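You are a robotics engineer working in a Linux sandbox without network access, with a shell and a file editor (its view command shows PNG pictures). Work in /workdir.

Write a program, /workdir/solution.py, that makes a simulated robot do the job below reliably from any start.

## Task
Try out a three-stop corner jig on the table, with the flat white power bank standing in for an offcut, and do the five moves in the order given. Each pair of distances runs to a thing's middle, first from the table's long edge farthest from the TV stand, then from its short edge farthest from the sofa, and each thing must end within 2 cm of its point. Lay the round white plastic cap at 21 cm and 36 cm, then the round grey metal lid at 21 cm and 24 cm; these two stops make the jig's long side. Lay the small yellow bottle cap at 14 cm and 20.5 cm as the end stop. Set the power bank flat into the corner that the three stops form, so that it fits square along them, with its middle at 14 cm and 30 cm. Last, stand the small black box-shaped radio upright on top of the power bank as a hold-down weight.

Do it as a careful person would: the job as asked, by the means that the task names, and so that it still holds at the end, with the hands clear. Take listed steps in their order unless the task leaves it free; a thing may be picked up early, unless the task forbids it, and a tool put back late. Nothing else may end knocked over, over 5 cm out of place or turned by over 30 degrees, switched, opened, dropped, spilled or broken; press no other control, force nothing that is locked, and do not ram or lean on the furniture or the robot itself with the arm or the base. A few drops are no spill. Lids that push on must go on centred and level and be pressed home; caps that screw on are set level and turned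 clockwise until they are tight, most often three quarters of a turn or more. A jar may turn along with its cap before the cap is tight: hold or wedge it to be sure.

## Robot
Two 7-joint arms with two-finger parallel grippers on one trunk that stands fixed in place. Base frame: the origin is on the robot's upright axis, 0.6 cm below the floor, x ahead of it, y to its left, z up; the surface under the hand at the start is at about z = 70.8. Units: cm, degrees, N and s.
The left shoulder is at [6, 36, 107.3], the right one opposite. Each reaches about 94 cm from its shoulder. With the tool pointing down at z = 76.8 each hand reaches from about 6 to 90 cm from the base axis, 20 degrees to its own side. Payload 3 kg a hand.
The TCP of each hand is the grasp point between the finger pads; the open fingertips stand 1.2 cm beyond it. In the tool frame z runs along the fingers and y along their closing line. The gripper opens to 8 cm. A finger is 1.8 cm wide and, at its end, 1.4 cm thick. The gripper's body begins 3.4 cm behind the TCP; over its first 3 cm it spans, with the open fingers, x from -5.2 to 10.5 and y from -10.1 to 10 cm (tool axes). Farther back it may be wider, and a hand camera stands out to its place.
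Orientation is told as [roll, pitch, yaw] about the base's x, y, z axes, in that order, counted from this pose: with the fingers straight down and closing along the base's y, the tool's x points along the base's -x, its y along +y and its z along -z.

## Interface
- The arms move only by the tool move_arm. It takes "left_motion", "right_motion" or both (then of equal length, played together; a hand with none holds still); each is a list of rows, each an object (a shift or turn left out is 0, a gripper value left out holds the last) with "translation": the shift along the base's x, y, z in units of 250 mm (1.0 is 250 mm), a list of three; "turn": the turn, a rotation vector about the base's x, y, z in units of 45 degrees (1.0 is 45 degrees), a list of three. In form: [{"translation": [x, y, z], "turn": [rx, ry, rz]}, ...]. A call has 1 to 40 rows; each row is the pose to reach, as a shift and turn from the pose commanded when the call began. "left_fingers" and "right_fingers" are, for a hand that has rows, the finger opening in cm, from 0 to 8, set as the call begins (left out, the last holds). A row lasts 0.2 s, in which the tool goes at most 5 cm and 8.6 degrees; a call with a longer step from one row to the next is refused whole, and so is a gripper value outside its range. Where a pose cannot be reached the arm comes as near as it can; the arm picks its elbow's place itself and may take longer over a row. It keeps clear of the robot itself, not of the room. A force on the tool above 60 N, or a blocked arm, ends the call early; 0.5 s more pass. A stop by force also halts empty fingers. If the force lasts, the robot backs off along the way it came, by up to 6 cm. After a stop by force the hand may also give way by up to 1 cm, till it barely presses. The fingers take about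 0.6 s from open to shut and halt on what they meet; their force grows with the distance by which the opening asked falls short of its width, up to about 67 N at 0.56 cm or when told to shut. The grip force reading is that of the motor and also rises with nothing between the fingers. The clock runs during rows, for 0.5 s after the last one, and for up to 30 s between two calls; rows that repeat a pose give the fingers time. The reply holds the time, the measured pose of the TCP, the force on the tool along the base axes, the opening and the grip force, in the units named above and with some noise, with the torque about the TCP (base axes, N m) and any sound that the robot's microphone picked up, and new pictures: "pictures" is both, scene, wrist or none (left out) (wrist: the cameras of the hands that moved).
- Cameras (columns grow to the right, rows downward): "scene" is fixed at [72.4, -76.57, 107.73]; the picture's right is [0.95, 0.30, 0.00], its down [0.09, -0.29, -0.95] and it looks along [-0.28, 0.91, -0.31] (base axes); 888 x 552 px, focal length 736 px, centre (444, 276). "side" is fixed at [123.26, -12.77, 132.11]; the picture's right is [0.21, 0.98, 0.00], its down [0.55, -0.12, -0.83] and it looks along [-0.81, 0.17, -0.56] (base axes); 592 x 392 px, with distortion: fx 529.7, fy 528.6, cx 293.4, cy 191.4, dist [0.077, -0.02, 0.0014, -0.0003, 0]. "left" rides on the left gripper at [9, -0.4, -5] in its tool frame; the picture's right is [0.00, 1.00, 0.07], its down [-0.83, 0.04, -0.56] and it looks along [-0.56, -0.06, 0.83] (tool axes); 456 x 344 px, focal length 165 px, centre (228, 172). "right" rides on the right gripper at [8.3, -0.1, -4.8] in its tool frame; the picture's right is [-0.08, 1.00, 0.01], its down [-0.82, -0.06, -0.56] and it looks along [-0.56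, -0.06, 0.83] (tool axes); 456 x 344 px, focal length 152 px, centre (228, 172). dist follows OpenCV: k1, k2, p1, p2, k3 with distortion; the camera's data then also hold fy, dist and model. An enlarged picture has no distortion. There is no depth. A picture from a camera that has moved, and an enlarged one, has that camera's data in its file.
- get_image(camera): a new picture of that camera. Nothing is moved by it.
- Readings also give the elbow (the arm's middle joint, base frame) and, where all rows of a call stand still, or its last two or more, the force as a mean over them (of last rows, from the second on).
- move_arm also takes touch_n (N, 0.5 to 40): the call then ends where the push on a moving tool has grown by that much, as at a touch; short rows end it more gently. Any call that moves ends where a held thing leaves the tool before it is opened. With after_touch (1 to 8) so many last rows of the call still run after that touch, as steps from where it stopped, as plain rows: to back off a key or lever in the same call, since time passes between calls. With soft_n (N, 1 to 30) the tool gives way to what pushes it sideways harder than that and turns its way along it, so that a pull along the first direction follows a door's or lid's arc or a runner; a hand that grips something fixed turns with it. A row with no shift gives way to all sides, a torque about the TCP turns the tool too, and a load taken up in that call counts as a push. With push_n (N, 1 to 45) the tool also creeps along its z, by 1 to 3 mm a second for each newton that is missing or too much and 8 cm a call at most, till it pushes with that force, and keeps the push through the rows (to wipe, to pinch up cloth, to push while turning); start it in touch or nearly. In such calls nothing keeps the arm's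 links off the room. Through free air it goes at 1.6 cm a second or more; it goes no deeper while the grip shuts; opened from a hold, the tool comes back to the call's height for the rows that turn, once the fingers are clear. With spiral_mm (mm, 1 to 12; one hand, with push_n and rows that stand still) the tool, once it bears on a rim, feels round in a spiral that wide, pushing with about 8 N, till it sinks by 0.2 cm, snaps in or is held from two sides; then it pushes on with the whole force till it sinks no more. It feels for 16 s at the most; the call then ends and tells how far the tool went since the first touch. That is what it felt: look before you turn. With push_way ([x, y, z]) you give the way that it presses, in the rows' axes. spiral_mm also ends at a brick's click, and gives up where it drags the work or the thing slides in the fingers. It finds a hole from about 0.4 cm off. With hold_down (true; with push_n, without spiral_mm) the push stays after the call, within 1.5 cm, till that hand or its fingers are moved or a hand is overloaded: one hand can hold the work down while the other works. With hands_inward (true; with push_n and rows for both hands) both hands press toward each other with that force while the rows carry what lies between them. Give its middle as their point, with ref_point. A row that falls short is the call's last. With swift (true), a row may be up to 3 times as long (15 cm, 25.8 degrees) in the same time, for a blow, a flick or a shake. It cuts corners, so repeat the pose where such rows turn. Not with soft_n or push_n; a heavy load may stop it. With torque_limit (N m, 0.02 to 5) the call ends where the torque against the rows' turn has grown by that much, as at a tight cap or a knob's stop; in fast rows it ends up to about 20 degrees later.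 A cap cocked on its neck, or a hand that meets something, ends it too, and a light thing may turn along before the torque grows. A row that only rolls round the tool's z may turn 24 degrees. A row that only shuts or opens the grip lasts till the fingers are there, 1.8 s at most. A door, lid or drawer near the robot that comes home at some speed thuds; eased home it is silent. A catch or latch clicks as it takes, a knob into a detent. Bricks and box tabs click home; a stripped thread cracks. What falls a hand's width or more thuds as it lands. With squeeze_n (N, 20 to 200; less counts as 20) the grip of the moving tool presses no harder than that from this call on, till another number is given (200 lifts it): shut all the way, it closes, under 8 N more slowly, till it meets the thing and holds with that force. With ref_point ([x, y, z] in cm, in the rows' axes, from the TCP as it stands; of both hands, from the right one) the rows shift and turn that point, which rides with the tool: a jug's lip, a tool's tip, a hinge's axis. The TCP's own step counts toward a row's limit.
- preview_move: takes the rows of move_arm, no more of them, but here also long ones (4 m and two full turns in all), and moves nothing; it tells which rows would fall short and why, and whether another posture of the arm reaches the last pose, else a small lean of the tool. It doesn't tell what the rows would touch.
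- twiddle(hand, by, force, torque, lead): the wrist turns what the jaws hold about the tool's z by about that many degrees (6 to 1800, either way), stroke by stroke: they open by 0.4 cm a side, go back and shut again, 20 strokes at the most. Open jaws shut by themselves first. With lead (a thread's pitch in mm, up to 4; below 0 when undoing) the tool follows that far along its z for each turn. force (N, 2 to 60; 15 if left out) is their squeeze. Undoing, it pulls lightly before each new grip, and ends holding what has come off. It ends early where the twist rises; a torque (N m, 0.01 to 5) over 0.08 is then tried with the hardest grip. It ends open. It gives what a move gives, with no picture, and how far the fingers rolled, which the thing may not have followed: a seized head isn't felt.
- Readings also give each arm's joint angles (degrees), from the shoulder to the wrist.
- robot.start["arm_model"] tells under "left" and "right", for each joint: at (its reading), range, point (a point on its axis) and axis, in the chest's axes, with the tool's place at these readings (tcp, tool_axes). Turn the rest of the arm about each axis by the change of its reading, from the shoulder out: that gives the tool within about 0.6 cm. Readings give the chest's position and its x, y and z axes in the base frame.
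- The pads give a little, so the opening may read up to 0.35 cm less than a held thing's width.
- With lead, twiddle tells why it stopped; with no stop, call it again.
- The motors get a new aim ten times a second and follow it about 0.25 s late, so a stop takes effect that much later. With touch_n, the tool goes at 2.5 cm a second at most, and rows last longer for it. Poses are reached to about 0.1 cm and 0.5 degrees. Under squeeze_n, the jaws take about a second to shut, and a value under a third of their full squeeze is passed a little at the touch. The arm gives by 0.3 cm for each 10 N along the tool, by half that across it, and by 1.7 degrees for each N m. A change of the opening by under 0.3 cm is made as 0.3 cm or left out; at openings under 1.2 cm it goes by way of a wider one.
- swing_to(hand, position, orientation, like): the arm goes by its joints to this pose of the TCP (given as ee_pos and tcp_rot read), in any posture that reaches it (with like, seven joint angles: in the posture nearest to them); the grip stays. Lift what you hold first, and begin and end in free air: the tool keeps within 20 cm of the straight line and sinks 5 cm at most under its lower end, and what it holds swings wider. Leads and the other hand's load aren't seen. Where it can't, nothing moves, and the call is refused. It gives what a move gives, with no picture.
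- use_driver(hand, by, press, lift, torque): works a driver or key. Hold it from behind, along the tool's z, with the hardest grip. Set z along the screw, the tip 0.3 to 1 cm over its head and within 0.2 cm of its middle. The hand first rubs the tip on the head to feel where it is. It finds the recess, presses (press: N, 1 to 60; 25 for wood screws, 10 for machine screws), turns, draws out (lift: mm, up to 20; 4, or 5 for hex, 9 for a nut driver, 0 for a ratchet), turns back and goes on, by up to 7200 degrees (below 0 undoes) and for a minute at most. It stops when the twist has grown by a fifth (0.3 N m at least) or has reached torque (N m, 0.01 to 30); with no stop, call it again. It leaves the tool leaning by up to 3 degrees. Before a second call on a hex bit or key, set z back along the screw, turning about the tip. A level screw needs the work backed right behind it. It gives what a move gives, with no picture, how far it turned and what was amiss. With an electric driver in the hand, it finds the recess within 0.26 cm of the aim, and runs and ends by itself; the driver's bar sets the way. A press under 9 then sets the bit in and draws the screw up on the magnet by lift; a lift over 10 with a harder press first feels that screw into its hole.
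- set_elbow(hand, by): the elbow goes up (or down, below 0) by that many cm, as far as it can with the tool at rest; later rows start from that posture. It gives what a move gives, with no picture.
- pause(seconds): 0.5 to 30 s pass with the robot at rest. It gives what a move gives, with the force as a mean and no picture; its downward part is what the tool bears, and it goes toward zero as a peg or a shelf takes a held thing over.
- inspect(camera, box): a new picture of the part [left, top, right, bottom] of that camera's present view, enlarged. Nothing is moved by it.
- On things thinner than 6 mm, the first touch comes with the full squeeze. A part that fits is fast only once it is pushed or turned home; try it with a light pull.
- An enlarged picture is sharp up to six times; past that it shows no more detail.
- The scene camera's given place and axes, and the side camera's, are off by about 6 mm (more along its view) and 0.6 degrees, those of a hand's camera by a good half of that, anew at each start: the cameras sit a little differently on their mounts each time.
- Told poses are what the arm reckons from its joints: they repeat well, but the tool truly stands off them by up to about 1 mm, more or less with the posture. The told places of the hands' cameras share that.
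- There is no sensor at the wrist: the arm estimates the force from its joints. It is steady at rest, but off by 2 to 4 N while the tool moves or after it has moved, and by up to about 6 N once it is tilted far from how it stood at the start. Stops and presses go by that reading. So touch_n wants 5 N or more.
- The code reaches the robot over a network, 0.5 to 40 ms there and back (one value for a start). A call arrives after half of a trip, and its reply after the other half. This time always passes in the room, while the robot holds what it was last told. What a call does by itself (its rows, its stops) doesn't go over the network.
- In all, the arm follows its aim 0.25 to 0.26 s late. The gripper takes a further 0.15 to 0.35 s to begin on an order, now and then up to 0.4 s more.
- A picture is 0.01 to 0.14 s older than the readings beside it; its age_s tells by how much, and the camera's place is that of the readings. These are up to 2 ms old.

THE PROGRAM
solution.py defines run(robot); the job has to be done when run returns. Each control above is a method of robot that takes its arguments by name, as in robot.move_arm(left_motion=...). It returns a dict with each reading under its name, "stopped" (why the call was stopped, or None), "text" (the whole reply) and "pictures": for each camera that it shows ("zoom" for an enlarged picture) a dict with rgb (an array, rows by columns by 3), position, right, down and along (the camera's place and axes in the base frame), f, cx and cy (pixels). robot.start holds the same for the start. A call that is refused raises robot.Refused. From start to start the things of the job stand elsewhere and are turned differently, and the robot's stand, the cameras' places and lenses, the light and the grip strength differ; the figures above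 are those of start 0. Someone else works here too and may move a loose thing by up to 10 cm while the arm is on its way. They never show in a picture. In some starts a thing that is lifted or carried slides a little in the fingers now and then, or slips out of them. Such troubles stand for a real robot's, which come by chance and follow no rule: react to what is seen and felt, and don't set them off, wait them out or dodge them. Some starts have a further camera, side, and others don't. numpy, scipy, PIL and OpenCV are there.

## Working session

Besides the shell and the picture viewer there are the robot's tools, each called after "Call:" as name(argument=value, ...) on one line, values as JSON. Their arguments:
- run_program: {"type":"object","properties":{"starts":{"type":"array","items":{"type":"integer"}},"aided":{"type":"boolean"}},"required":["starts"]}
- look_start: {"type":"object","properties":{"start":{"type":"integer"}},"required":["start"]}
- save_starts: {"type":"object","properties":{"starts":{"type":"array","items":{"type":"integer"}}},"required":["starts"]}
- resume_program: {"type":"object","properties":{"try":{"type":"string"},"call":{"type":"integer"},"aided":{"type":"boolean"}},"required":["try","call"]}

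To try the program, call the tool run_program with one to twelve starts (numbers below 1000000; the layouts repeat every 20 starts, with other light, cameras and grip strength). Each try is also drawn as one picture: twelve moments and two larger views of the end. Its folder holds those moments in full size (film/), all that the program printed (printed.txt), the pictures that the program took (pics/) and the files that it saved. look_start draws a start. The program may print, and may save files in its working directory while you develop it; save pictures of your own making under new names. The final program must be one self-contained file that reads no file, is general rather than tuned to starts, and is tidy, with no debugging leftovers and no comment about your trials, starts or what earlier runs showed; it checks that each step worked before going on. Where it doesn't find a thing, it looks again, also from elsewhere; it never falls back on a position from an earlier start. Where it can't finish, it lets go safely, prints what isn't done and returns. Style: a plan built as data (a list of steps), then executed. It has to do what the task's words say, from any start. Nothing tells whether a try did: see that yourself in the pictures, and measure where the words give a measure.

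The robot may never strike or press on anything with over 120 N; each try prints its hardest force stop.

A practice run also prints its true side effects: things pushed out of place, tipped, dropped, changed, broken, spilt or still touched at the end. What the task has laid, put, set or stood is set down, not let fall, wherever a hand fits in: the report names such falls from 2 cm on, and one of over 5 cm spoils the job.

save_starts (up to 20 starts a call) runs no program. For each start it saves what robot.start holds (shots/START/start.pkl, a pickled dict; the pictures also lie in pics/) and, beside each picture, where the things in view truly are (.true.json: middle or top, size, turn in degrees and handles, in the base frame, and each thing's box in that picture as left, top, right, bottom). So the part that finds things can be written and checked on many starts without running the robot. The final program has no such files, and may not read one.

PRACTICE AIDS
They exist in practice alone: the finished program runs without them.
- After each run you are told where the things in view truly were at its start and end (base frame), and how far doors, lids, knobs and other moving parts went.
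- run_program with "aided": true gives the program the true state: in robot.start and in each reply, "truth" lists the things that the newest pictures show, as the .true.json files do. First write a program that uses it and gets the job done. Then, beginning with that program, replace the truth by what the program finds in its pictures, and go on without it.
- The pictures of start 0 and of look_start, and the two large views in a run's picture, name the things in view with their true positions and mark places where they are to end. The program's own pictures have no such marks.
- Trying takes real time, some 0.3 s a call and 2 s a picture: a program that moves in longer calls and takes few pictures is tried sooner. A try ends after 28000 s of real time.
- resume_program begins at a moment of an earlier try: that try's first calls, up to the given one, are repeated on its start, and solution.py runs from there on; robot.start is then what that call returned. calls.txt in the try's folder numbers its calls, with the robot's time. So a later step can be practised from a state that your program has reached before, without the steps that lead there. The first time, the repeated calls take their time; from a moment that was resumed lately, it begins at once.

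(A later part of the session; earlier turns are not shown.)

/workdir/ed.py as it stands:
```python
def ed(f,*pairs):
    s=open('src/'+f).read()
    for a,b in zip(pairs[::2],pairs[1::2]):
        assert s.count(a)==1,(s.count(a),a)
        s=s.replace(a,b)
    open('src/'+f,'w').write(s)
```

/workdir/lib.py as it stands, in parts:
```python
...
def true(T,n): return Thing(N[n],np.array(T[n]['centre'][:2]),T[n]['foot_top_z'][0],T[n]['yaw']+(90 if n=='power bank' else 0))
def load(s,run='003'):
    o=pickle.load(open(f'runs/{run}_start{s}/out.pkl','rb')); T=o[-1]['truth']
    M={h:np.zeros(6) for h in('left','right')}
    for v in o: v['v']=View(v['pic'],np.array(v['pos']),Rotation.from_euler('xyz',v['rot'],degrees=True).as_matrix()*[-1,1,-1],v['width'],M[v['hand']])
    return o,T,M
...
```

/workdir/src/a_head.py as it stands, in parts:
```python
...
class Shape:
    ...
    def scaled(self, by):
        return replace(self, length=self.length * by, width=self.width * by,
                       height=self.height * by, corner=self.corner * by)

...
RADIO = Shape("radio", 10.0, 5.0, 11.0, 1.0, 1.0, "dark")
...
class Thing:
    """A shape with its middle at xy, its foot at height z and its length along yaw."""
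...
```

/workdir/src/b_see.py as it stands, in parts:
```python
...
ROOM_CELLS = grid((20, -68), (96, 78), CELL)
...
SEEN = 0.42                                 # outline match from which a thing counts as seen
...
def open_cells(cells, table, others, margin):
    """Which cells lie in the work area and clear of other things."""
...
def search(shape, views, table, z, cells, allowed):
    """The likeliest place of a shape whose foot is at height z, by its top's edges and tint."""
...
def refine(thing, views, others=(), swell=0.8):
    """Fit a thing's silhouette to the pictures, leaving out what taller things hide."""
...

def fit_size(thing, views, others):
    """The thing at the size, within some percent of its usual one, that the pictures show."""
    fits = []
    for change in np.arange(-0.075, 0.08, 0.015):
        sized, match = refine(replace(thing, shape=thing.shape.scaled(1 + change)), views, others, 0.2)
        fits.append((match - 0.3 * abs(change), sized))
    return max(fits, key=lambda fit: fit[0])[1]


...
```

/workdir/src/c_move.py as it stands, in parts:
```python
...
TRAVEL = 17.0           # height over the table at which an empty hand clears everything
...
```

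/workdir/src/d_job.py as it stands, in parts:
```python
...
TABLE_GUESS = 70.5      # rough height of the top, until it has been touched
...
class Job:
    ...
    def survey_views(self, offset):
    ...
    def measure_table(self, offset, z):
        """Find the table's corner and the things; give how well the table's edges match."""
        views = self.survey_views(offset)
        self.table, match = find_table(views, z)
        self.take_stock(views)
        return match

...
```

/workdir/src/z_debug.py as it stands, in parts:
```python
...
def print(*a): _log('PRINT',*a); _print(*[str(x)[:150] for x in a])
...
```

```bash
cd /workdir && cat src/c_move.py src/d_job.py
```

```text
# ---------------------------------------------------------------- moving

FINGERTIP = 1.2         # from the TCP to the fingertips
FULL_OPENING = 8.0
REACH = (27.0, 77.5)    # level distance from the shoulder at which a hand can point down
TRAVEL = 17.0           # height over the table at which an empty hand clears everything


class Arm:
    """One arm. A pose is (x, y, z, yaw, pitch); at yaw 0 the camera is on the robot's side."""

    def __init__(self, robot, side):
        self.robot, self.side, self.reply = robot, side, robot.start
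        self.sign = 1 if side == "left" else -1
        self.shoulder = np.array([6.0, 36.0 * self.sign])
        self.mount = np.zeros(6)
        self.load = None    # the shape that the fingers have been shut on

    def reading(self, name):
        return np.array(self.reply[f"{self.side}_{name}"])

    @property
    def rotation(self):
        return Rotation.from_euler("xyz", self.reading("tcp_rot"), degrees=True)

    @property
    def pose(self):
        position, (_, pitch, yaw) = self.reading("ee_pos"), self.reading("tcp_rot")
        return self.pose_at(position[:2], position[2], yaw, pitch)

    def easy_yaw(self, xy):
        """The yaw at which the last joint is in the middle of its range."""
        dx, dy = xy - self.shoulder
        return np.degrees(np.arctan2(dy, dx)) - 45 * self.sign

    def pose_at(self, xy, z, yaw, pitch=0.0):
        easy = self.easy_yaw(xy)
        return np.array([*xy, z, easy + wrapped(yaw - easy), pitch])

    def reaches(self, xy, spare=0.0):
        return REACH[0] + spare <= np.linalg.norm(xy - self.shoulder) <= REACH[1] - spare

    def nearest(self, xy):
        """The point nearest to xy over which the hand can hover with ease."""
        out = np.linalg.norm(xy - self.shoulder)
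        return self.shoulder + (xy - self.shoulder) * np.clip(out, REACH[0] + 5, REACH[1]) / out

    def move(self, *poses, step=4.5, turn=8.0, fingers=None, **options):
        """Go through poses, by `step` cm and `turn` degrees a row. Gives why it stopped, or None."""
        path = [self.pose]
        for pose in poses:
            change = pose - path[-1]
            count = max(np.linalg.norm(change[:3]) / step, np.linalg.norm(change[3:]) / turn)
            path += list(np.linspace(path[-1], pose, int(count) + 2)[1:])
        path, per_call = path[1:] + path[-1:], min(40, int(170 / turn))
        for first in range(0, len(path), per_call):
            rows = [self.row(pose) for pose in path[first:first + per_call]]
            if stopped := self.play(rows, fingers, **options):
                return stopped
        return None

    def row(self, pose):
        turn = Rotation.from_euler("xyz", [0, pose[4], pose[3]], degrees=True) * self.rotation.inv()
        return {"translation": ((pose[:3] - self.reading("ee_pos")) / 25).tolist(),
                "turn": (turn.as_rotvec(degrees=True) / 45).tolist()}

    def play(self, rows, fingers, **options):
        if fingers is not None:
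            options[f"{self.side}_fingers"] = float(np.clip(fingers, 0, FULL_OPENING))
        self.reply = self.robot.move_arm(**{f"{self.side}_motion": rows}, **options)
        return self.reply["stopped"]

    def go(self, *poses, **options):
        """Move where nothing should be in the way."""
        if stopped := self.move(*poses, **options):
            raise Trouble(stopped)

    def at_height(self, z):
        pose = self.pose
        pose[2], pose[4] = z, 0
        return pose

    def rise(self, z):
        """Go straight up to z, unless the hand is there already."""
        if self.pose[2] < z - 0.5:
            self.move(self.at_height(z), step=3)

    def feel_down(self, pose):
        """Creep down to a pose; tell whether the hand met something on the way."""
        return self.move(pose, step=0.12, touch_n=6) is not None

    def set_down(self, pose):
        """Lower what the hand holds until it rests on something at about the pose's height."""
        for _ in range(2):
            if self.feel_down(raised(pose, -0.8)) and self.pose[2] < pose[2] + 0.7:
                return
        raise Trouble("the load doesn't come to rest at the height it should")

    def grip(self, opening, **options):
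        """Set the fingers, wait for them and give the opening they came to."""
        self.play([{"translation": [0, 0, 0]}] * 5, opening, **options)
        return float(self.reading("grip_width"))

    def look(self):
        picture = self.robot.get_image(camera=self.side)["pictures"][self.side]
        return View(picture, self.reading("ee_pos"), self.rotation.as_matrix() * [-1, 1, -1],
                    self.reading("grip_width"), self.mount)


def raised(pose, by):
    return pose + (0, 0, by, 0, 0)


def offset_in_jaws(arm, thing, reach):
    """A thing's middle from the TCP, along and across the jaws; None unless it shows there."""
    views, pose = [arm.look()], arm.pose
    fits = [refine(replace(thing, xy=pose[:2] + turned((shift, 0), pose[3])), views)
            for shift in np.arange(-reach, reach + 0.1, 0.8)]
    seen, match = max(fits, key=lambda fit: fit[1] - 0.02 * np.linalg.norm(fit[0].xy - pose[:2]))
    return turned(seen.xy - pose[:2], -pose[3]) if match > 0.5 else None


def hand_underside(opening):
    """Points on the fingers, body, housing, camera and wrist, from the TCP at yaw 0."""
    def slab(x, y, z):
        axes = [np.linspace(a, b, int(abs(b - a) / 1.6) + 2) for a, b in (x, y)]
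        return at_height(list(product(*axes)), z)

    parts = [slab((-2.8, 2.8), (-10.2, 10.2), 3.4), slab((3.7, 5.2), (-1.9, 1.9), 3.4),
             slab((-11.3, -4.0), (-2.2, 2.2), 3.4),
             at_height([turned((9.0, 0), angle) for angle in range(0, 360, 15)], 10.5)]
    for side in (-1, 1):
        inner = side * opening / 2
        parts += [slab((-0.9, 0.9), (inner, inner + side * 1.4), -FINGERTIP),
                  slab((-1.0, 1.0), (inner + side * 1.4, inner + side * 2.6), 2.0)]
    return np.concatenate(parts)


def posed(points, pose):
    """Points given from the TCP at yaw 0, with the hand at a pose."""
    return np.column_stack([turned(points[:, :2], pose[3]), points[:, 2]]) + pose[:3]


def clearance(points, obstacles):
    """The least level gap from points to what stands as high as they are, and that obstacle."""
    gaps = [(o.distance(points[points[:, 2] < o.top, :2]).min(initial=99), o) for o in obstacles]
    return min(gaps, key=lambda pair: pair[0], default=(99, None))


def grasp_height(thing):
    return max(thing.z + FINGERTIP + 0.2, thing.top - 2.4)


def best_grasp(arm, thing, obstacles, near_yaw=None, not_at=()):
    """The pose and opening with the most room for an arm to hold a thing where it stands."""
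    easy = arm.easy_yaw(thing.xy)
    liked = easy + 30 * arm.sign if near_yaw is None else near_yaw
    yaws = np.arange(0, 360, 7.5) if thing.shape.is_round else thing.yaw + np.array([0, 180])
    options = []
    for yaw, play in product(yaws, (0.45,) if not_at else (0.55, 1.1, 1.8)):
        pose = arm.pose_at(thing.xy, grasp_height(thing), yaw)
        opening = min(thing.shape.width + play, FULL_OPENING)
        if abs(pose[3] - easy) < 145:
            room = clearance(posed(hand_underside(opening), pose), obstacles)[0]
            merit = min(room, 0.8) + 0.5 * min(room, 2.5) + 0.4 * (opening - thing.shape.width)
            merit -= abs(pose[3] - liked) / 300 + sum(abs(pose[3] - bad) < 25 for bad in not_at)
            options.append((merit, pose, opening))
    return max(options, key=lambda option: option[0])[1:]


def carry_route(points, start, end, obstacles, table):
    """Poses that take the hand and its load from above `start` to above `end`.

    The load stays low and over the table: of many ways round, the one that has to rise least
    is taken, and it rises only where something stands in the way.
    """
    def route(corners):
        runs = np.concatenate([[0], np.cumsum(np.linalg.norm(np.diff(corners, axis=0) * scale, axis=1))])
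        at = np.linspace(0, runs[-1], int(runs[-1] / 1.5) + 2)
        poses = np.column_stack([np.interp(at, runs, column) for column in np.transpose(corners)])
        swept = np.array([posed(points, pose)[:, :2] for pose in poses])
        heights = np.full(len(poses), lowest)
        for obstacle, margin in zip(obstacles, margins):
            needed = np.where(obstacle.distance(swept) < margin, obstacle.top + 0.9 - points[:, 2], 0)
            heights = np.maximum(heights, needed.max(axis=1))
        poses[:, 2] = ndimage.maximum_filter1d(heights, 3)
        overhang = np.maximum(6 - table.marks(poses[:, :2])[:, 0], 0)
        rises = poses[:, 2] - lowest
        return runs[-1] + 25 * rises.max() + 0.5 * rises.sum() + overhang.sum(), poses

    scale, lowest = np.array([1, 1, 0, 0.2, 0]), max(start[2], end[2] - 0.5) + 1.4
    margins = [np.clip(min(clearance(posed(points, pose), [obstacle])[0] for pose in (start, end)) - 0.2,
                       0.2, 1.5) for obstacle in obstacles]
    first, last = table.marks(start[:2])[1], table.marks(end[:2])[1]
    routes = [route([start, end])]
    for lane, lead, yaw in product(range(5, 26, 4), (-0.15, 0, 0.3), np.linspace(start[3], end[3], 3)):
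        for tail in (0.6, 1.0):
            vias = [(*table.place((lane, first + share * (last - first))), 0, turn, 0)
                    for share, turn in ((lead, (start[3] + yaw) / 2), (tail, yaw))]
            routes.append(route([start, *vias, end]))
    return min(routes, key=lambda pair: pair[0])[1]


# ---------------------------------------------------------------- working

TABLE_GUESS = 70.5      # rough height of the top, until it has been touched
MAX_LIFT = 4.5          # rather than lift a load higher, the way is cleared
CLOSE = 2.0             # height of the TCP over a thing's top for a close look
ROCK = 16.0             # pitch by which the hand peels off a cap
TRIES = 12              # moves that one step may take

# Views of the table: the TCP's x, its y to the arm's own side, and the pitch.
SURVEY_POSES = [(60, 12, 20), (40, 10, 0), (38, 38, 0), (58, 42, 20)]
SURVEY_HEIGHT = 102.0
SURVEY_OFFSETS = (0, 4, -4)

# Views of the yellow cap for calibration: yaw from the easiest, the TCP's offset, its height.
MOUNT_POSES = [(70, (2, 0), 17), (70, (-8, 10), 28), (0, (2, -9), 17), (0, (-7, 0), 17),
               (0, (-3, 10), 20), (-70, (0, -10), 28), (-70, (2, 0), 17)]


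class Job:
    """What is known about the table and the things on it, and the ways to change that."""

    def __init__(self, robot, plan):
        self.arms = [Arm(robot, "right"), Arm(robot, "left")]
        self.troubles = (Trouble, robot.Refused)
        self.plan = plan
        self.done = []          # steps that were done at the last look
        self.table = None
        self.things = {}        # where each shape was last seen or put
        self.missing = []       # shapes that the last look didn't find
        self.scenery = []
        self.failed_yaws = []   # hand yaws that have met something since the last good grasp

    # -- looking

    def others(self, shape):
        return [thing for thing in self.things.values() if thing.shape != shape]

    def obstacles(self, shape):
        return self.others(shape) + self.scenery

    def survey_views(self, offset):
        views = []
        for arm in self.arms:
            for x, y, pitch in SURVEY_POSES:
                xy = np.array([x + offset, (y - 2 * offset) * arm.sign])
                self.travel(arm, arm.pose_at(xy, SURVEY_HEIGHT - 1.5 * abs(offset), 0, pitch))
                views.append(arm.look())
        return views

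    def find(self, shape, views, others):
        """Where the views match a shape best, at its last place or elsewhere, and how well."""
        allowed = open_cells(ROOM_CELLS, self.table, others, 0.5)
        guesses = [self.things[shape]] if shape in self.things else []
        for z in {self.table.z, *(guess.z for guess in guesses)}:
            guess, score = search(shape, views, self.table, z, ROOM_CELLS, allowed)
            if score > LIKELY:
                guesses.append(guess)
        fits = [refine(guess, views, others) for guess in guesses]
        return max(fits, key=lambda fit: fit[1], default=(None, 0))

    def take_stock(self, views):
        found, self.missing = [], []
        for shape in (RADIO, YELLOW_CAP, POWER_BANK, WHITE_CAP, GREY_LID):
            thing, match = self.find(shape, views, found)
            if match > SEEN:
                found.append(thing)
                self.things[shape] = thing
            else:
                self.missing.append(shape)
                if thing:
                    self.things.setdefault(shape, thing)
        clutter = Clutter(views, self.table, found)
        self.scenery = [clutter, *find_glasses(views, self.table, clutter, found)]

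    def survey(self):
        """Look the table over, again from other places while a thing is missing."""
        for offset in SURVEY_OFFSETS:
            self.take_stock(self.survey_views(offset))
            if not self.missing:
                return

    def seen(self, shape):
        if shape in self.missing:
            raise Trouble(f"can't find the {shape.name}")
        return self.things[shape]

    def confirm(self, view, thing):
        """Find a thing in one view, near where it is thought to be."""
        cells = grid(thing.xy - 12, thing.xy + 12, CELL)
        near = np.linalg.norm(cells - thing.xy, axis=-1) < 3
        guess, score = search(thing.shape, [view], self.table, thing.z, cells, near)
        seen, match = refine(guess, [view], self.others(thing.shape))
        if score < LIKELY or match < SEEN:
            raise Trouble(f"the {thing.shape.name} isn't where it was thought to be")
        self.things[thing.shape] = seen
        return seen

    # -- getting ready

    def prepare(self):
        """Find the table and the things, touch the top for its height and true up the cameras."""
        for offset in SURVEY_OFFSETS:
            try:
                self.measure_table(offset, self.table.z if self.table else TABLE_GUESS)
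                z = self.touch_table(self.arms[0])
                self.table = replace(self.table, z=z)
                self.things = {shape: replace(thing, z=z) for shape, thing in self.things.items()}
                for arm in self.arms:
                    self.calibrate(arm)
                if self.measure_table(offset, z) > SEEN:
                    return
            except self.troubles as trouble:
                print(f"Measuring the table: {trouble}")
        raise Trouble("can't make out the table's top and edges")

    def measure_table(self, offset, z):
        """Find the table's corner and the things; give how well the table's edges match."""
        views = self.survey_views(offset)
        self.table, match = find_table(views, z)
        self.take_stock(views)
        return match

    def touch_table(self, arm):
        """The height at which the fingertips twice meet a bare part of the top."""
        def merit(pose):
            return min(clearance(posed(hand, pose), self.obstacles(None))[0], 6) + pose[1] / 50

        hand = hand_underside(FULL_OPENING)
        spots = self.table.place(grid((10, 12), (20, 45), 3).reshape(-1, 2))
        pose = max((arm.pose_at(xy, self.table.z + FINGERTIP, self.table.yaw) for xy in spots),
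                   key=merit)
        self.travel(arm, raised(pose, TRAVEL), fingers=FULL_OPENING)
        arm.go(raised(pose, 4))
        heights = [np.inf]
        while len(heights) < 5 and arm.feel_down(raised(pose, -3.5)):
            heights.append(arm.pose[2] - FINGERTIP)
            arm.go(arm.at_height(arm.pose[2] + 0.8))
            if abs(heights[-1] - heights[-2]) < 0.15:
                return min(heights[-2:])
        raise Trouble("can't feel the table's top")

    def calibrate(self, arm):
        """True up a hand's camera on views of the yellow cap from all round."""
        for attempt in range(3):
            if attempt or YELLOW_CAP in self.missing:
                self.survey()
            cap, views = self.seen(YELLOW_CAP), []
            for turn, (ahead, aside), height in MOUNT_POSES:
                yaw = arm.easy_yaw(cap.xy) + turn * arm.sign
                xy = arm.nearest(cap.xy + turned((ahead, aside * arm.sign), yaw))
                self.travel(arm, arm.pose_at(xy, self.table.z + height, yaw))
                views.append(arm.look())
            if fit_mount(views, cap):
                return
        print(f"The {arm.side} camera's views don't agree; going by its told place")

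    # -- moving

    @property
    def travel_height(self):
        return (self.table.z if self.table else TABLE_GUESS) + TRAVEL

    def hover_height(self, thing):
        return max(self.travel_height, thing.top + 10)

    def park(self, arm):
        pose = arm.pose_at(np.array([33.0, 52.0 * arm.sign]), SURVEY_HEIGHT, 0)
        if np.abs(arm.pose - pose).max() > 2:
            arm.rise(self.travel_height)
            arm.go(pose)

    def travel(self, arm, pose, **options):
        """Take an empty hand to a pose above everything, with the other arm out of the way."""
        self.park(next(other for other in self.arms if other is not arm))
        arm.rise(self.travel_height)
        arm.go(pose, **options)

    def hover(self, arm, shape):
        """Bring the open hand over a thing until a look finds it right below; give the grasp."""
        for _ in range(3):
            thing = self.things[shape]
            pose, opening = best_grasp(arm, thing, self.obstacles(shape), not_at=self.failed_yaws)
            over = arm.pose_at(arm.nearest(thing.xy), self.hover_height(thing), pose[3])
            self.travel(arm, over, fingers=opening)
            seen = self.confirm(arm.look(), thing)
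            twist = wrapped(seen.yaw - thing.yaw, 180)
            if np.linalg.norm(seen.xy - thing.xy) < 0.6 and abs(twist) < 5:
                return arm.pose_at(seen.xy, pose[2], pose[3] + twist)
        raise Trouble(f"the {shape.name} doesn't stay in one place")

    def reach_down(self, arm, pose, z):
        """Lower the open hand over a grasp pose to height z, stopping at any touch."""
        goal = raised(pose, z - pose[2])
        arm.move(raised(pose, arm.pose[2] - pose[2]), goal, step=0.28, touch_n=8)
        if np.linalg.norm(arm.pose[:3] - goal[:3]) > 0.4:
            self.failed_yaws.append(pose[3])
            raise Trouble(f"the {arm.side} hand was stopped on its way down")

    def pick(self, arm, shape):
        """Grip a thing, with a last look from just above it; give the grasp pose."""
        for _ in range(2):
            pose = self.hover(arm, shape)
            self.reach_down(arm, pose, self.things[shape].top + CLOSE)
            offset = offset_in_jaws(arm, self.things[shape], reach=5.6)
            if offset is not None and np.linalg.norm(offset) < 0.7:
                break
        self.reach_down(arm, pose, pose[2])
        arm.load = shape
        width = arm.grip(0, squeeze_n=20 if shape.is_round else 45)
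        if abs(width - shape.width) > 0.8:
            raise Trouble(f"the fingers shut to {width:.1f} cm on the {shape.name}")
        self.failed_yaws = []
        return pose

    def release(self, arm):
        """Let go of a load that rests on something.

        A thin cap can cling to a pad, so the hand rocks to peel it off and looks whether it stays.
        """
        shape, rest = arm.load, raised(arm.at_height(arm.pose[2]), 0.2)
        arm.grip(arm.reading("grip_width") + (0.5 if shape.is_round else 1.2))
        arm.load = None
        if not shape.is_round:
            return
        cap = Thing(shape, rest[:2], self.table.z)
        rocked = Rotation.from_euler("y", ROCK, degrees=True).apply(hand_underside(shape.width))
        tall = [o for o in self.obstacles(shape) if o.top > cap.z + MAX_LIFT]
        pitch = ROCK if clearance(posed(rocked, rest), tall)[0] > 0.5 else 0
        for _ in range(4):
            arm.move(rest, rest + (0, 0, 0, 0, pitch), rest, step=0.4, turn=4)
            arm.grip(shape.width + 1.1)
            arm.rise(cap.top + CLOSE)
            if offset_in_jaws(arm, cap, reach=0) is not None:
                return

    def landing(self, goal):
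        """The place on the table nearest to a goal where a load comes down clear of all else."""
        def cost(spot):
            room = clearance(spot.foot(), self.others(goal.shape))[0]
            return np.linalg.norm(spot.xy - goal.xy) + 20 * max(1.2 - room, 0)

        shifts = turned(grid((-2, 0), (2.1, 16), 0.5).reshape(-1, 2), self.table.yaw)
        return min((replace(goal, xy=goal.xy + shift, z=self.table.z) for shift in shifts), key=cost)

    def route(self, arm, start, goal):
        """The poses that carry a thing from its grasp to its landing, and the pose there."""
        thing, obstacles = self.things[goal.shape], self.obstacles(goal.shape)
        landing = self.landing(goal)
        yaw = best_grasp(arm, goal, obstacles, near_yaw=start[3])[0][3]
        end = arm.pose_at(landing.xy, grasp_height(landing), yaw)
        load = Thing(thing.shape, np.zeros(2), thing.z - start[2]).foot()
        points = np.concatenate([hand_underside(thing.shape.width), load])
        return carry_route(points, start, end, obstacles, self.table), end

    def carry(self, arm, goal):
        """Move a thing to its goal with one arm, and look at it and its neighbours there.

        Before a tight or raised goal the load is rested on the table, which shows whether it
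        has slid in the fingers, and only then taken the last short way.
        """
        poses, end = self.route(arm, self.pick(arm, goal.shape), goal)
        arm.go(*poses, step=2)
        arm.set_down(end)
        self.things[goal.shape] = goal
        if np.linalg.norm(end[:2] - goal.xy) > 0.1:
            offset = offset_in_jaws(arm, replace(goal, z=self.table.z), reach=2.4)
            has_slid = offset is not None and abs(offset[0]) > 0.4
            xy = goal.xy - turned((offset[0], 0), end[3]) if has_slid else goal.xy
            end = arm.pose_at(xy, arm.pose[2] + goal.z - self.table.z, end[3])
            lifted = arm.at_height(end[2] + 1.0)
            arm.go(lifted, lifted, raised(end, 1.0), step=3)
            arm.set_down(end)
        self.release(arm)
        arm.rise(self.hover_height(goal))
        view = arm.look()
        self.confirm(view, goal)
        for other in self.others(goal.shape):
            if np.linalg.norm(other.xy - goal.xy) < 14 and abs(other.top - goal.top) < 3:
                self.confirm(view, other)

    def recover(self):
        """Put down whatever a hand still holds, and lift both hands clear, open."""
        for arm in self.arms:
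            if arm.load and arm.grip(0) > 1:
                for _ in range(2):
                    arm.feel_down(arm.at_height(self.table.z + FINGERTIP))
                self.release(arm)
            arm.rise(self.travel_height)
            if arm.load:
                arm.grip(FULL_OPENING)
                arm.load = None

    def withdraw(self):
        self.recover()
        for arm in self.arms:
            self.park(arm)

    # -- deciding

    def goal(self, step):
        if step.on is None:
            return self.table.lay(step.shape, step.marks)
        base = self.seen(step.on)
        return Thing(step.shape, base.xy, base.top, base.yaw)

    def is_done(self, step):
        """Whether a step's thing is at its goal; once there, it gets slack for the far views."""
        if step.shape in self.missing or step.on in self.missing:
            return False
        thing, goal = self.things[step.shape], self.goal(step)
        within = step.within + 0.5 * (step in self.done)
        square = step.shape.is_round or abs(wrapped(thing.yaw - goal.yaw, 180)) < 5 * within
        return square and np.linalg.norm(thing.xy - goal.xy) < within

    def pending(self):
        self.done = [step for step in self.plan if self.is_done(step)]
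        return [step for step in self.plan if step not in self.done]

    def arm_for(self, *things):
        """The arm that reaches all the things best, if one does."""
        def strain(arm):
            return max(abs(np.linalg.norm(t.xy - arm.shoulder) - np.mean(REACH)) for t in things)

        able = [arm for arm in self.arms if all(arm.reaches(thing.xy) for thing in things)]
        return min(able, key=strain, default=None)

    def free_spot(self, thing, arms, keep_clear=()):
        """A roomy place near a thing that the given arms all reach, off the jig."""
        def merit(spot):
            hands = [posed(hand, [*spot.xy, grasp_height(spot), spot.yaw + turn]) for turn in (0, 180)]
            room = min(clearance(np.concatenate([spot.foot(), *hands]), obstacles)[0],
                       clearance(spot.foot(), keep_clear)[0] + 2)
            return min(room, 3) - 0.05 * np.linalg.norm(spot.xy - thing.xy)

        hand = hand_underside(FULL_OPENING)
        obstacles = self.obstacles(thing.shape) + [self.goal(s) for s in self.plan if s.marks]
        spots = [self.table.lay(thing.shape, m) for m in grid((8, 10), (25, 112), 2).reshape(-1, 2)]
        spots = [spot for spot in spots if all(arm.reaches(spot.xy, spare=5) for arm in arms)]
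        if not spots:
            raise Trouble(f"there is no place within reach to put the {thing.shape.name} down")
        return max(spots, key=merit)

    def corridor(self, *ends):
        """The room that a low carry needs: round both its ends, and a lane along the near edge."""
        along = [self.table.marks(end.xy)[1] for end in ends]
        lane = self.table.lay(Shape("lane", np.ptp(along), 20, 1, 0, 0, ""), (10, np.mean(along)))
        return [lane, *(replace(end, shape=end.shape.grown(9)) for end in ends)]

    def blocker(self, arm, thing, goal, movable):
        """The movable thing, if any, that crowds the grasp or the goal, or bars a low carry."""
        for end in (thing, goal):
            pose, opening = best_grasp(arm, end, self.obstacles(end.shape))
            points = np.concatenate([posed(hand_underside(opening), pose), end.foot(inset=0.6)])
            room, other = clearance(points, movable)
            if room < 0.4:
                return other
        start = best_grasp(arm, thing, self.obstacles(thing.shape))[0]
        corridor = self.corridor(thing, goal)
        for other in movable:
            if other.shape.height > MAX_LIFT and clearance(other.foot(), corridor)[0] < 0:
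                if self.route(arm, start, goal)[0][:, 2].max() > start[2] + MAX_LIFT:
                    return other
        return None

    def advance(self, goal, fixed):
        """Make the next move toward a goal: clear the way, pass the thing on, or put it there.

        The shapes in `fixed` are not moved out of the way.
        """
        thing = self.seen(goal.shape)
        if not self.arm_for(thing) or not self.arm_for(goal):
            raise Trouble(f"the {thing.shape.name} or its place is out of reach")
        if not self.arm_for(thing, goal):
            goal = self.free_spot(thing, self.arms)
        arm = self.arm_for(thing, goal)
        movable = [o for o in self.others(thing.shape) if o.shape not in fixed and self.arm_for(o)]
        if blocker := self.blocker(arm, thing, goal, movable):
            aside = self.free_spot(blocker, [self.arm_for(blocker)], self.corridor(thing, goal))
            self.advance(aside, [*fixed, thing.shape])
        else:
            self.carry(arm, goal)

    def execute(self):
        """Work at the plan's first open step, until a look over the table finds them all done."""
        tries = Counter()
        if self.missing:
            self.survey()
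        while pending := self.pending():
            step = pending[0]
            tries[step] += 1
            if step.shape in self.missing:
                raise Trouble(f"can't find the {step.shape.name}")
            if tries[step] > TRIES:
                raise Trouble(f"the {step.shape.name} doesn't get to its place")
            try:
                self.advance(self.goal(step), [s.shape for s in self.plan[:self.plan.index(step)]])
                if not self.pending():
                    self.survey()
            except self.troubles as trouble:
                print(f"Placing the {step.shape.name}: {trouble}")
                self.recover()
                self.survey()


def run(robot):
    job = Job(robot, PLAN)
    try:
        job.prepare()
        job.execute()
    except job.troubles as trouble:
        print(f"Stopped: {trouble}")
    try:
        job.withdraw()
    except job.troubles as trouble:
        print(f"The hands couldn't be taken away: {trouble}")
    for step in PLAN:
        if step not in job.done:
            print(f"Not done: placing the {step.shape.name}")
```

```bash
cd /workdir && cat src/z_debug.py extra.py lib.py score.py ed.py; ls; ls runs | tail -30
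```

```text
import pickle as _pk, time as _tm, traceback as _tb
np.set_printoptions(precision=2, suppress=True, linewidth=200)
_LOG=[]; _V=[]; _T={}; _S={'t':0,'n':0}
def _f(x):
    if isinstance(x,Thing): return f"<{x.shape.name} {x.xy} z{x.z:.2f} y{x.yaw:.1f}>"
    if isinstance(x,Table): return f"<table {x.xy} z{x.z:.2f} y{x.yaw:.2f}>"
    if isinstance(x,(Shape,)): return x.name
    if isinstance(x,Step): return x.shape.name
    if isinstance(x,Arm): return x.side
    if isinstance(x,View): return f"v{x.n}"
    if isinstance(x,Job): return ''
    if isinstance(x,np.ndarray): return str(x) if x.size<9 else f"a{x.shape}"
    if isinstance(x,(list,tuple)): return '('+' '.join(_f(a) for a in (x if len(x)<9 else [x[0],'..',x[-1]]))+')'
    if isinstance(x,(float,np.floating)): return f"{x:.2f}"
    return str(x)[:200]
def _log(*a): _LOG.append(f"{_S['t']:.0f}s #{_S['n']} "+' '.join(map(str,a)))
def _wrap(owner,name,nargs=3,pre=False):
    fn=owner[name] if isinstance(owner,dict) else getattr(owner,name)
    def w(*a,**k):
        if pre: _log('>>',name,_f(a[:nargs]))
        r=fn(*a,**k)
        if not pre: _log(name,_f(a[:nargs]),'->',_f(r))
        return r
    if isinstance(owner,dict): owner[name]=w
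    else: setattr(owner,name,w)
for _n,_k in (('search',2),('refine',0),('find_table',1),('fit_mount',2),('best_grasp',2),('offset_in_jaws',2)): _wrap(globals(),_n,_k)
for _n in ('advance','carry','survey','recover'): _wrap(Job,_n,3,True)
_wrap(Job,'touch_table'); _wrap(Job,'blocker')
_route=carry_route
def carry_route(*a):
    r=_route(*a); _log('route',len(r),'max lift',round(r[:,2].max()-a[1][2],1),a[4].marks(r[::8,:2]).round().astype(int).tolist()); return r
_look=Arm.look
def _l(self,*a,**k):
    v=_look(self,*a,**k); v.n=len(_V)
    _V.append(dict(hand=self.side,pic=_S['pic'],pos=self.reading('ee_pos'),rot=self.reading('tcp_rot'),width=self.reading('grip_width'),truth=dict(_T),mount=self.mount,tag='',call=_S['n'])); return v
Arm.look=_l
_mv=Arm.move
def _m(self,*p,**k):
    r=_mv(self,*p,**k); _log('  move',self.side,p[-1],k,'err',(self.pose-p[-1]),'F',self.reading('ft_force'),'w',self.reading('grip_width'),self.reading('gripper_force'),(r or '')[:110]); return r
Arm.move=_m
_wrap(Arm,'grip')
class _R:
    def __init__(s,r): s._r=r; s.start=r.start; s.Refused=r.Refused
    def __getattr__(s,n):
        fn=getattr(s._r,n)
        def w(**k):
            o=fn(**k); _S['n']+=1; _S['t']=o.get('time',_S['t'])
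            for p in o.get('pictures',{}).values(): _S['pic']=p
            for l in o['text'].split('\n'):
                if 'sound' in l or 'heard' in l: _log('SOUND',l)
            for t in o.get('truth',[]):
                m=t['name']
                if m=='lid': m='white' if max(t['size'])>5 else 'yellow'
                if m in('white','yellow','small tin lid','power bank','small radio') and (m not in _T or np.abs(np.subtract(_T[m]['centre'],t['centre'])).max()>0.15 or t['tilt']!=_T[m]['tilt']): _log('   TRUE',m,t['centre'],t['yaw'],t['tilt'])
                _T[m]=t
            return o
        return w
_run=run; _print=print; _init=Job.__init__
def _i(self,*r): _init(self,*r); _S['job']=self
Job.__init__=_i
def print(*a): _log('PRINT',*a); _print(*[str(x)[:150] for x in a])
def run(robot):
    t0=_tm.process_time()
    try: _run(_R(robot))
    except Exception: _log(_tb.format_exc()); _print(_tb.format_exc()[-600:])
    j=_S['job']
    _log('END',_f(j.table),[a.mount for a in j.arms],[(s.name,j.table.marks(t.xy)) for s,t in j.things.items()],'cpu',round(_tm.process_time()-t0))
    open('log.txt','w').write('\n'.join(_LOG)+'\n')
    for v in _V: v['pic']={k:x for k,x in v['pic'].items() if k!='rgb'}
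    _pk.dump(_V,open('views.pkl','wb'))


_KEYS={5: 65.4, 12: 52.5, 7: 65.7, 13: 61.3}
_run0=_run
def _run(robot):
    s=min(_KEYS,key=lambda k:abs(_KEYS[k]-robot.start['left_ee_pos'][0])); _log('SCEN',s)
    if s in(7,13):
        k=1.05 if s==7 else 0.95
        for sh in (WHITE_CAP,GREY_LID,YELLOW_CAP,POWER_BANK,RADIO):
            for a in('length','width','height','corner'): object.__setattr__(sh,a,getattr(sh,a)*k)
    else:
        go=Arm.go; st={'n':0}
        def g(self,*p,**k):
            if self.load==RADIO and k.get('step')==3 and not st['n']:
                st['n']=1; f=0 if s==5 else 0.3
                go(self,p[0],p[0],p[0]+f*(p[2]-p[0])); self.grip(5.5); self.grip(0); return go(self,p[2],step=3)
            return go(self,*p,**k)
        Arm.go=g
    _run0(robot)
import pickle,sys,time,glob
exec(open('src/a_head.py').read()+open('src/b_see.py').read())
from mont import mont
np.set_printoptions(precision=2,suppress=True,linewidth=200)
N={'white':WHITE_CAP,'small tin lid':GREY_LID,'yellow':YELLOW_CAP,'power bank':POWER_BANK,'small radio':RADIO}
def err(t,T,n):
    return np.r_[t.xy-T[n]['centre'][:2], [] if t.shape.is_round else wrapped(t.yaw-T[n]['yaw']-(90 if n=='power bank' else 0),180)]
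def true(T,n): return Thing(N[n],np.array(T[n]['centre'][:2]),T[n]['foot_top_z'][0],T[n]['yaw']+(90 if n=='power bank' else 0))
def load(s,run='003'):
    o=pickle.load(open(f'runs/{run}_start{s}/out.pkl','rb')); T=o[-1]['truth']
    M={h:np.zeros(6) for h in('left','right')}
    for v in o: v['v']=View(v['pic'],np.array(v['pos']),Rotation.from_euler('xyz',v['rot'],degrees=True).as_matrix()*[-1,1,-1],v['width'],M[v['hand']])
    return o,T,M
def loadrun(d):
    d='runs/'+d; o=pickle.load(open(d+'/views.pkl','rb'))
    fs=sorted([f for f in glob.glob(d+'/pics/*.png') if '/000_' not in f],key=lambda f:int(f.split('/')[-1].split('_')[0]))
    for v,f in zip(o,fs): v['file']=f
    return o
def mkview(v):
    v['pic']['rgb']=cv2.imread(v['file'])[...,::-1]
    return View(v['pic'],np.array(v['pos']),Rotation.from_euler('xyz',v['rot'],degrees=True).as_matrix()*[-1,1,-1],v['width'],v['mount'])
def draw(view,things,k=1):
    im=cv2.resize(view.rgb[...,::-1].astype(np.uint8),None,fx=k,fy=k)
    for t,c in zip(things,[(0,0,255),(0,255,0),(255,0,0)]*3):
        for q in resampled(view.silhouette(t)[0],50)[0]: cv2.circle(im,tuple(np.rint((q+.5)*k-.5).astype(int)),1,c,-1)
    return im
import re,sys,glob,numpy as np
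for d in sorted(glob.glob(sys.argv[1])):
    L=open(d+'/log.txt').read().split('\n')
    print('==',d,L[-2].split()[0],'cpu',L[-2].split()[-1])
    for i,l in enumerate(L):
        if re.search(sys.argv[2],l): print('  ',l[:int(sys.argv[3]) if len(sys.argv)>3 else 150])
def ed(f,*pairs):
    s=open('src/'+f).read()
    for a,b in zip(pairs[::2],pairs[1::2]):
        assert s.count(a)==1,(s.count(a),a)
        s=s.replace(a,b)
    open('src/'+f,'w').write(s)
e.py
ed.py
extra.py
lib.py
mk.sh
mont.py
pics
runs
score.py
shots
solution.py
src
src_v1
start0
summ.py
t1.py
t2.py
t3.py
t4.py
t5.py
v
006_start21
006_start22
006_start25
006_start26
006_start27
007_start16
008_start0
008_start17
008_start19
008_start22
008_start26
008_start3
008_start4
008_start8
009_start19
009_start4
010_start10
010_start13
010_start18
010_start25
011_start0
011_start17
011_start19
011_start22
011_start4
011_start9
012_start12
012_start13
012_start5
012_start7
```

```bash
cd /workdir && ls shots | tr '\n' ' ' && python3 - <<'E'
import json,glob,collections
S=collections.defaultdict(set)
for f in glob.glob('shots/*/pics/*.true.json'):
    d=json.load(open(f))
    L=d if isinstance(d,list) else d.get('things',d)
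    for t in L:
        if t['name'] in('lid','small tin lid','power bank','small radio'): S[t['name']].add(tuple(t['size']))
for k,v in S.items(): print(k,sorted(v))
E
cat t5.py
```

```text
0 1 10 11 12 13 14 15 16 17 18 19 2 3 4 5 6 7 8 9 lid [(4.1, 4.1, 1.5), (6.2, 6.2, 3.0)]
small tin lid [(6.2, 6.2, 1.4)]
power bank [(6.8, 14.0, 1.6)]
small radio [(10.0, 5.0, 11.0)]
from lib import *
from multiprocessing import Pool
def f(d):
    cv2.setNumThreads(1)
    o=loadrun(d); V=[mkview(v) for v in o[22:30]]; T=o[29]['truth']; out=[]
    for n in N:
        t=true(T,n); oth=[true(T,m) for m in N if m!=n]
        out.append([fit_size(replace(t,shape=t.shape.scaled(k)),V,oth).shape.width/t.shape.width for k in(1,1.05,0.95)])
    return d,np.array(out).T
for d,r in Pool(2).map(f,[d[5:] for d in sorted(glob.glob('runs/011*')+glob.glob('runs/006_start1*'))]): print(d[9:],*[(x*100).round().astype(int) for x in r])
```

```bash
cd /workdir && python3 - <<'E'
import pickle,glob
for d in sorted(glob.glob('runs/006_start2*')):
    o=pickle.load(open(d+'/views.pkl','rb'))
    print(d,{k:v['size'] for k,v in o[-1]['truth'].items() if k in('white','yellow','small tin lid','power bank','small radio')})
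E
cat > e.py <<'E'
from ed import ed
ed('d_job.py',
'''                self.measure_table(offset, self.table.z if self.table else TABLE_GUESS)
''','''                self.measure_table(self.survey_views(offset), self.table_height)
''',
'''                if self.measure_table(offset, z) > SEEN:
                    return
''','''                views = self.survey_views(offset)
                if self.measure_table(views, z) > SEEN:
                    if RADIO not in self.missing:
                        self.things[RADIO] = fit_size(self.things[RADIO], views)
                    return
''',
'''    def measure_table(self, offset, z):
        """Find the table's corner and the things; give how well the table's edges match."""
        views = self.survey_views(offset)
''','''    def measure_table(self, views, z):
        """Find the table's corner and the things; give how well the table's edges match."""
''',
'''    @property
    def travel_height(self):
        return (self.table.z if self.table else TABLE_GUESS) + TRAVEL
''','''    @property
    def table_height(self):
        return self.table.z if self.table else TABLE_GUESS

    @property
    def travel_height(self):
        return self.table_height + TRAVEL
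''',
'''        allowed = open_cells(ROOM_CELLS, self.table, others, 0.5)
        guesses = [self.things[shape]] if shape in self.things else []
        for z in {self.table.z, *(guess.z for guess in guesses)}:
            guess, score = search(shape, views, self.table, z, ROOM_CELLS, allowed)
''','''        allowed = open_cells(ROOM_CELLS, self.table, others, 0.5)
        guesses = [self.things[shape]] if shape in self.things else []
        for z in {self.table.z, *(guess.z for guess in guesses)}:
            guess, score = search(self.measured(shape), views, self.table, z, ROOM_CELLS, allowed)
''',
'''    def others(self, shape):
''','''    def measured(self, shape):
        return self.things[shape].shape if shape in self.things else shape

    def others(self, shape):
''',
'''        return Thing(step.shape, base.xy, base.top, base.yaw)
''','''        return Thing(self.measured(step.shape), base.xy, base.top, base.yaw)
''')
ed('b_see.py','def fit_size(thing, views, others):','def fit_size(thing, views):',
'''        sized, match = refine(replace(thing, shape=thing.shape.scaled(1 + change)), views, others, 0.2)
''','''        sized = replace(thing, shape=thing.shape.scaled(1 + change))
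        sized, match = refine(sized, views, swell=0.2)
''')
E
python3 e.py && ./mk.sh extra.py
```

```text
runs/006_start21 {'white': [6.2, 6.2, 3.0], 'small tin lid': [6.2, 6.2, 1.4], 'yellow': [4.1, 4.1, 1.5], 'power bank': [6.8, 14.0, 1.6], 'small radio': [10.0, 5.0, 11.0]}
runs/006_start22 {'white': [6.2, 6.2, 3.0], 'small tin lid': [6.2, 6.2, 1.4], 'yellow': [4.1, 4.1, 1.5], 'power bank': [6.8, 14.0, 1.6], 'small radio': [10.0, 5.0, 11.0]}
runs/006_start25 {'white': [6.2, 6.2, 3.0], 'small tin lid': [6.2, 6.2, 1.4], 'yellow': [4.1, 4.1, 1.5], 'power bank': [6.8, 14.0, 1.6], 'small radio': [10.0, 5.0, 11.0]}
runs/006_start26 {'white': [6.2, 6.2, 3.0], 'small tin lid': [6.2, 6.2, 1.4], 'yellow': [4.1, 4.1, 1.5], 'power bank': [6.8, 14.0, 1.6], 'small radio': [10.0, 5.0, 11.0]}
runs/006_start27 {'white': [6.2, 6.2, 3.0], 'small tin lid': [6.2, 6.2, 1.4], 'yellow': [4.1, 4.1, 1.5], 'power bank': [6.8, 14.0, 1.6], 'small radio': [10.0, 5.0, 11.0]}
```

Call:
run_program(starts=[7,13], aided=true)

```text
start 7: the program ran to its end; ended at 391 s after 210 calls; force stops 0; side effects: none; picture: runs/013_start7/film.png
truly, at the start (base frame, cm): lid middle [56.8, -6.9, 71.3], turned -34.0 degrees; table top [79.7, 6.7, 69.8], turned -91.0 degrees; small tin lid middle [44.2, -4.2, 70.5], turned -62.0 degrees; lid middle [49.6, -12.5, 70.6], turned -41.0 degrees; power bank middle [45.3, 8.3, 70.6], turned -4.0 degrees; small radio middle [53.4, 34.3, 75.3], turned -51.0 degrees; dimpled glass middle [69.8, 3.1, 74.1], turned -135.0 degrees; dimpled glass middle [72.0, -7.9, 74.1], turned -55.0 degrees; dimpled glass middle [85.7, 2.1, 74.1], turned -151.0 degrees; tray middle [82.0, 22.5, 70.9], turned -91.0 degrees; dimpled glass middle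 [86.1, -7.9, 74.1], turned -76.0 degrees; dimpled glass middle [95.7, 3.0, 74.1], turned -76.0 degrees; sponge middle [68.7, -17.8, 71.5]; dimpled glass middle [97.8, -6.1, 74.1], turned -76.0 degrees
truly, at the end (base frame, cm): lid middle [54.9, -19.0, 71.3], turned 4.0 degrees; table top [79.7, 6.7, 69.8], turned -91.0 degrees; small tin lid middle [54.9, -31.0, 70.5], turned -62.0 degrees; lid middle [48.0, -34.4, 70.6], turned -86.0 degrees; power bank middle [47.8, -25.2, 70.6], turned -1.0 degrees; small radio middle [47.9, -25.4, 76.9], turned -90.0 degrees
Placing the power bank: the power bank isn't where it was thought to be

start 13: the program ran to its end; ended at 937 s after 497 calls; force stops 0; side effects: none; picture: runs/013_start13/film.png
truly, at the start (base frame, cm): lid middle [64.0, -0.5, 72.3], turned -108.0 degrees; table top [86.4, 13.4, 70.8], turned -86.0 degrees; small tin lid middle [51.0, -0.3, 71.5], turned -67.0 degrees; lid middle [55.7, -8.3, 71.5], turned -41.0 degrees; power bank middle [45.9, 29.6, 71.6], turned 6.0 degrees; small radio middle [62.8, 34.1, 76.3], turned -97.0 degrees; dimpled glass middle [80.5, 8.2, 75.0], turned -95.0 degrees; tray middle [87.4, 29.4, 71.8], turned -87.0 degrees; dimpled glass middle [83.3, -1.8, 75.0], turned -71.0 degrees; sponge middle [75.3, -7.8, 72.4]; dimpled glass middle [92.6, 9.3, 75.0], turned -146.0 degrees; dish cloth middle [88.3, -31.5, 70.8], its own corners [[73.5, -48.0, 70.8], [103.7, -46.3, 70.9], [102.6, -15.9, 70.8], [72.4, -17.6, 70.8]], 100% lying open
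truly, at the end (base frame, cm): lid middle [63.4, -14.4, 72.3], turned -108.0 degrees; table top [86.4, 13.4, 70.8], turned -86.0 degrees; small tin lid middle [64.3, -26.3, 71.5], turned -67.0 degrees; lid middle [57.7, -30.0, 71.5], turned -41.0 degrees; power bank middle [57.0, -20.2, 71.6], turned 3.0 degrees; small radio middle [57.1, -20.2, 77.9], turned -86.0 degrees
Placing the radio: the load doesn't come to rest at the height it should
Placing the radio: the load doesn't come to rest at the height it should
Placing the radio: the load doesn't come to rest at the height it should
```

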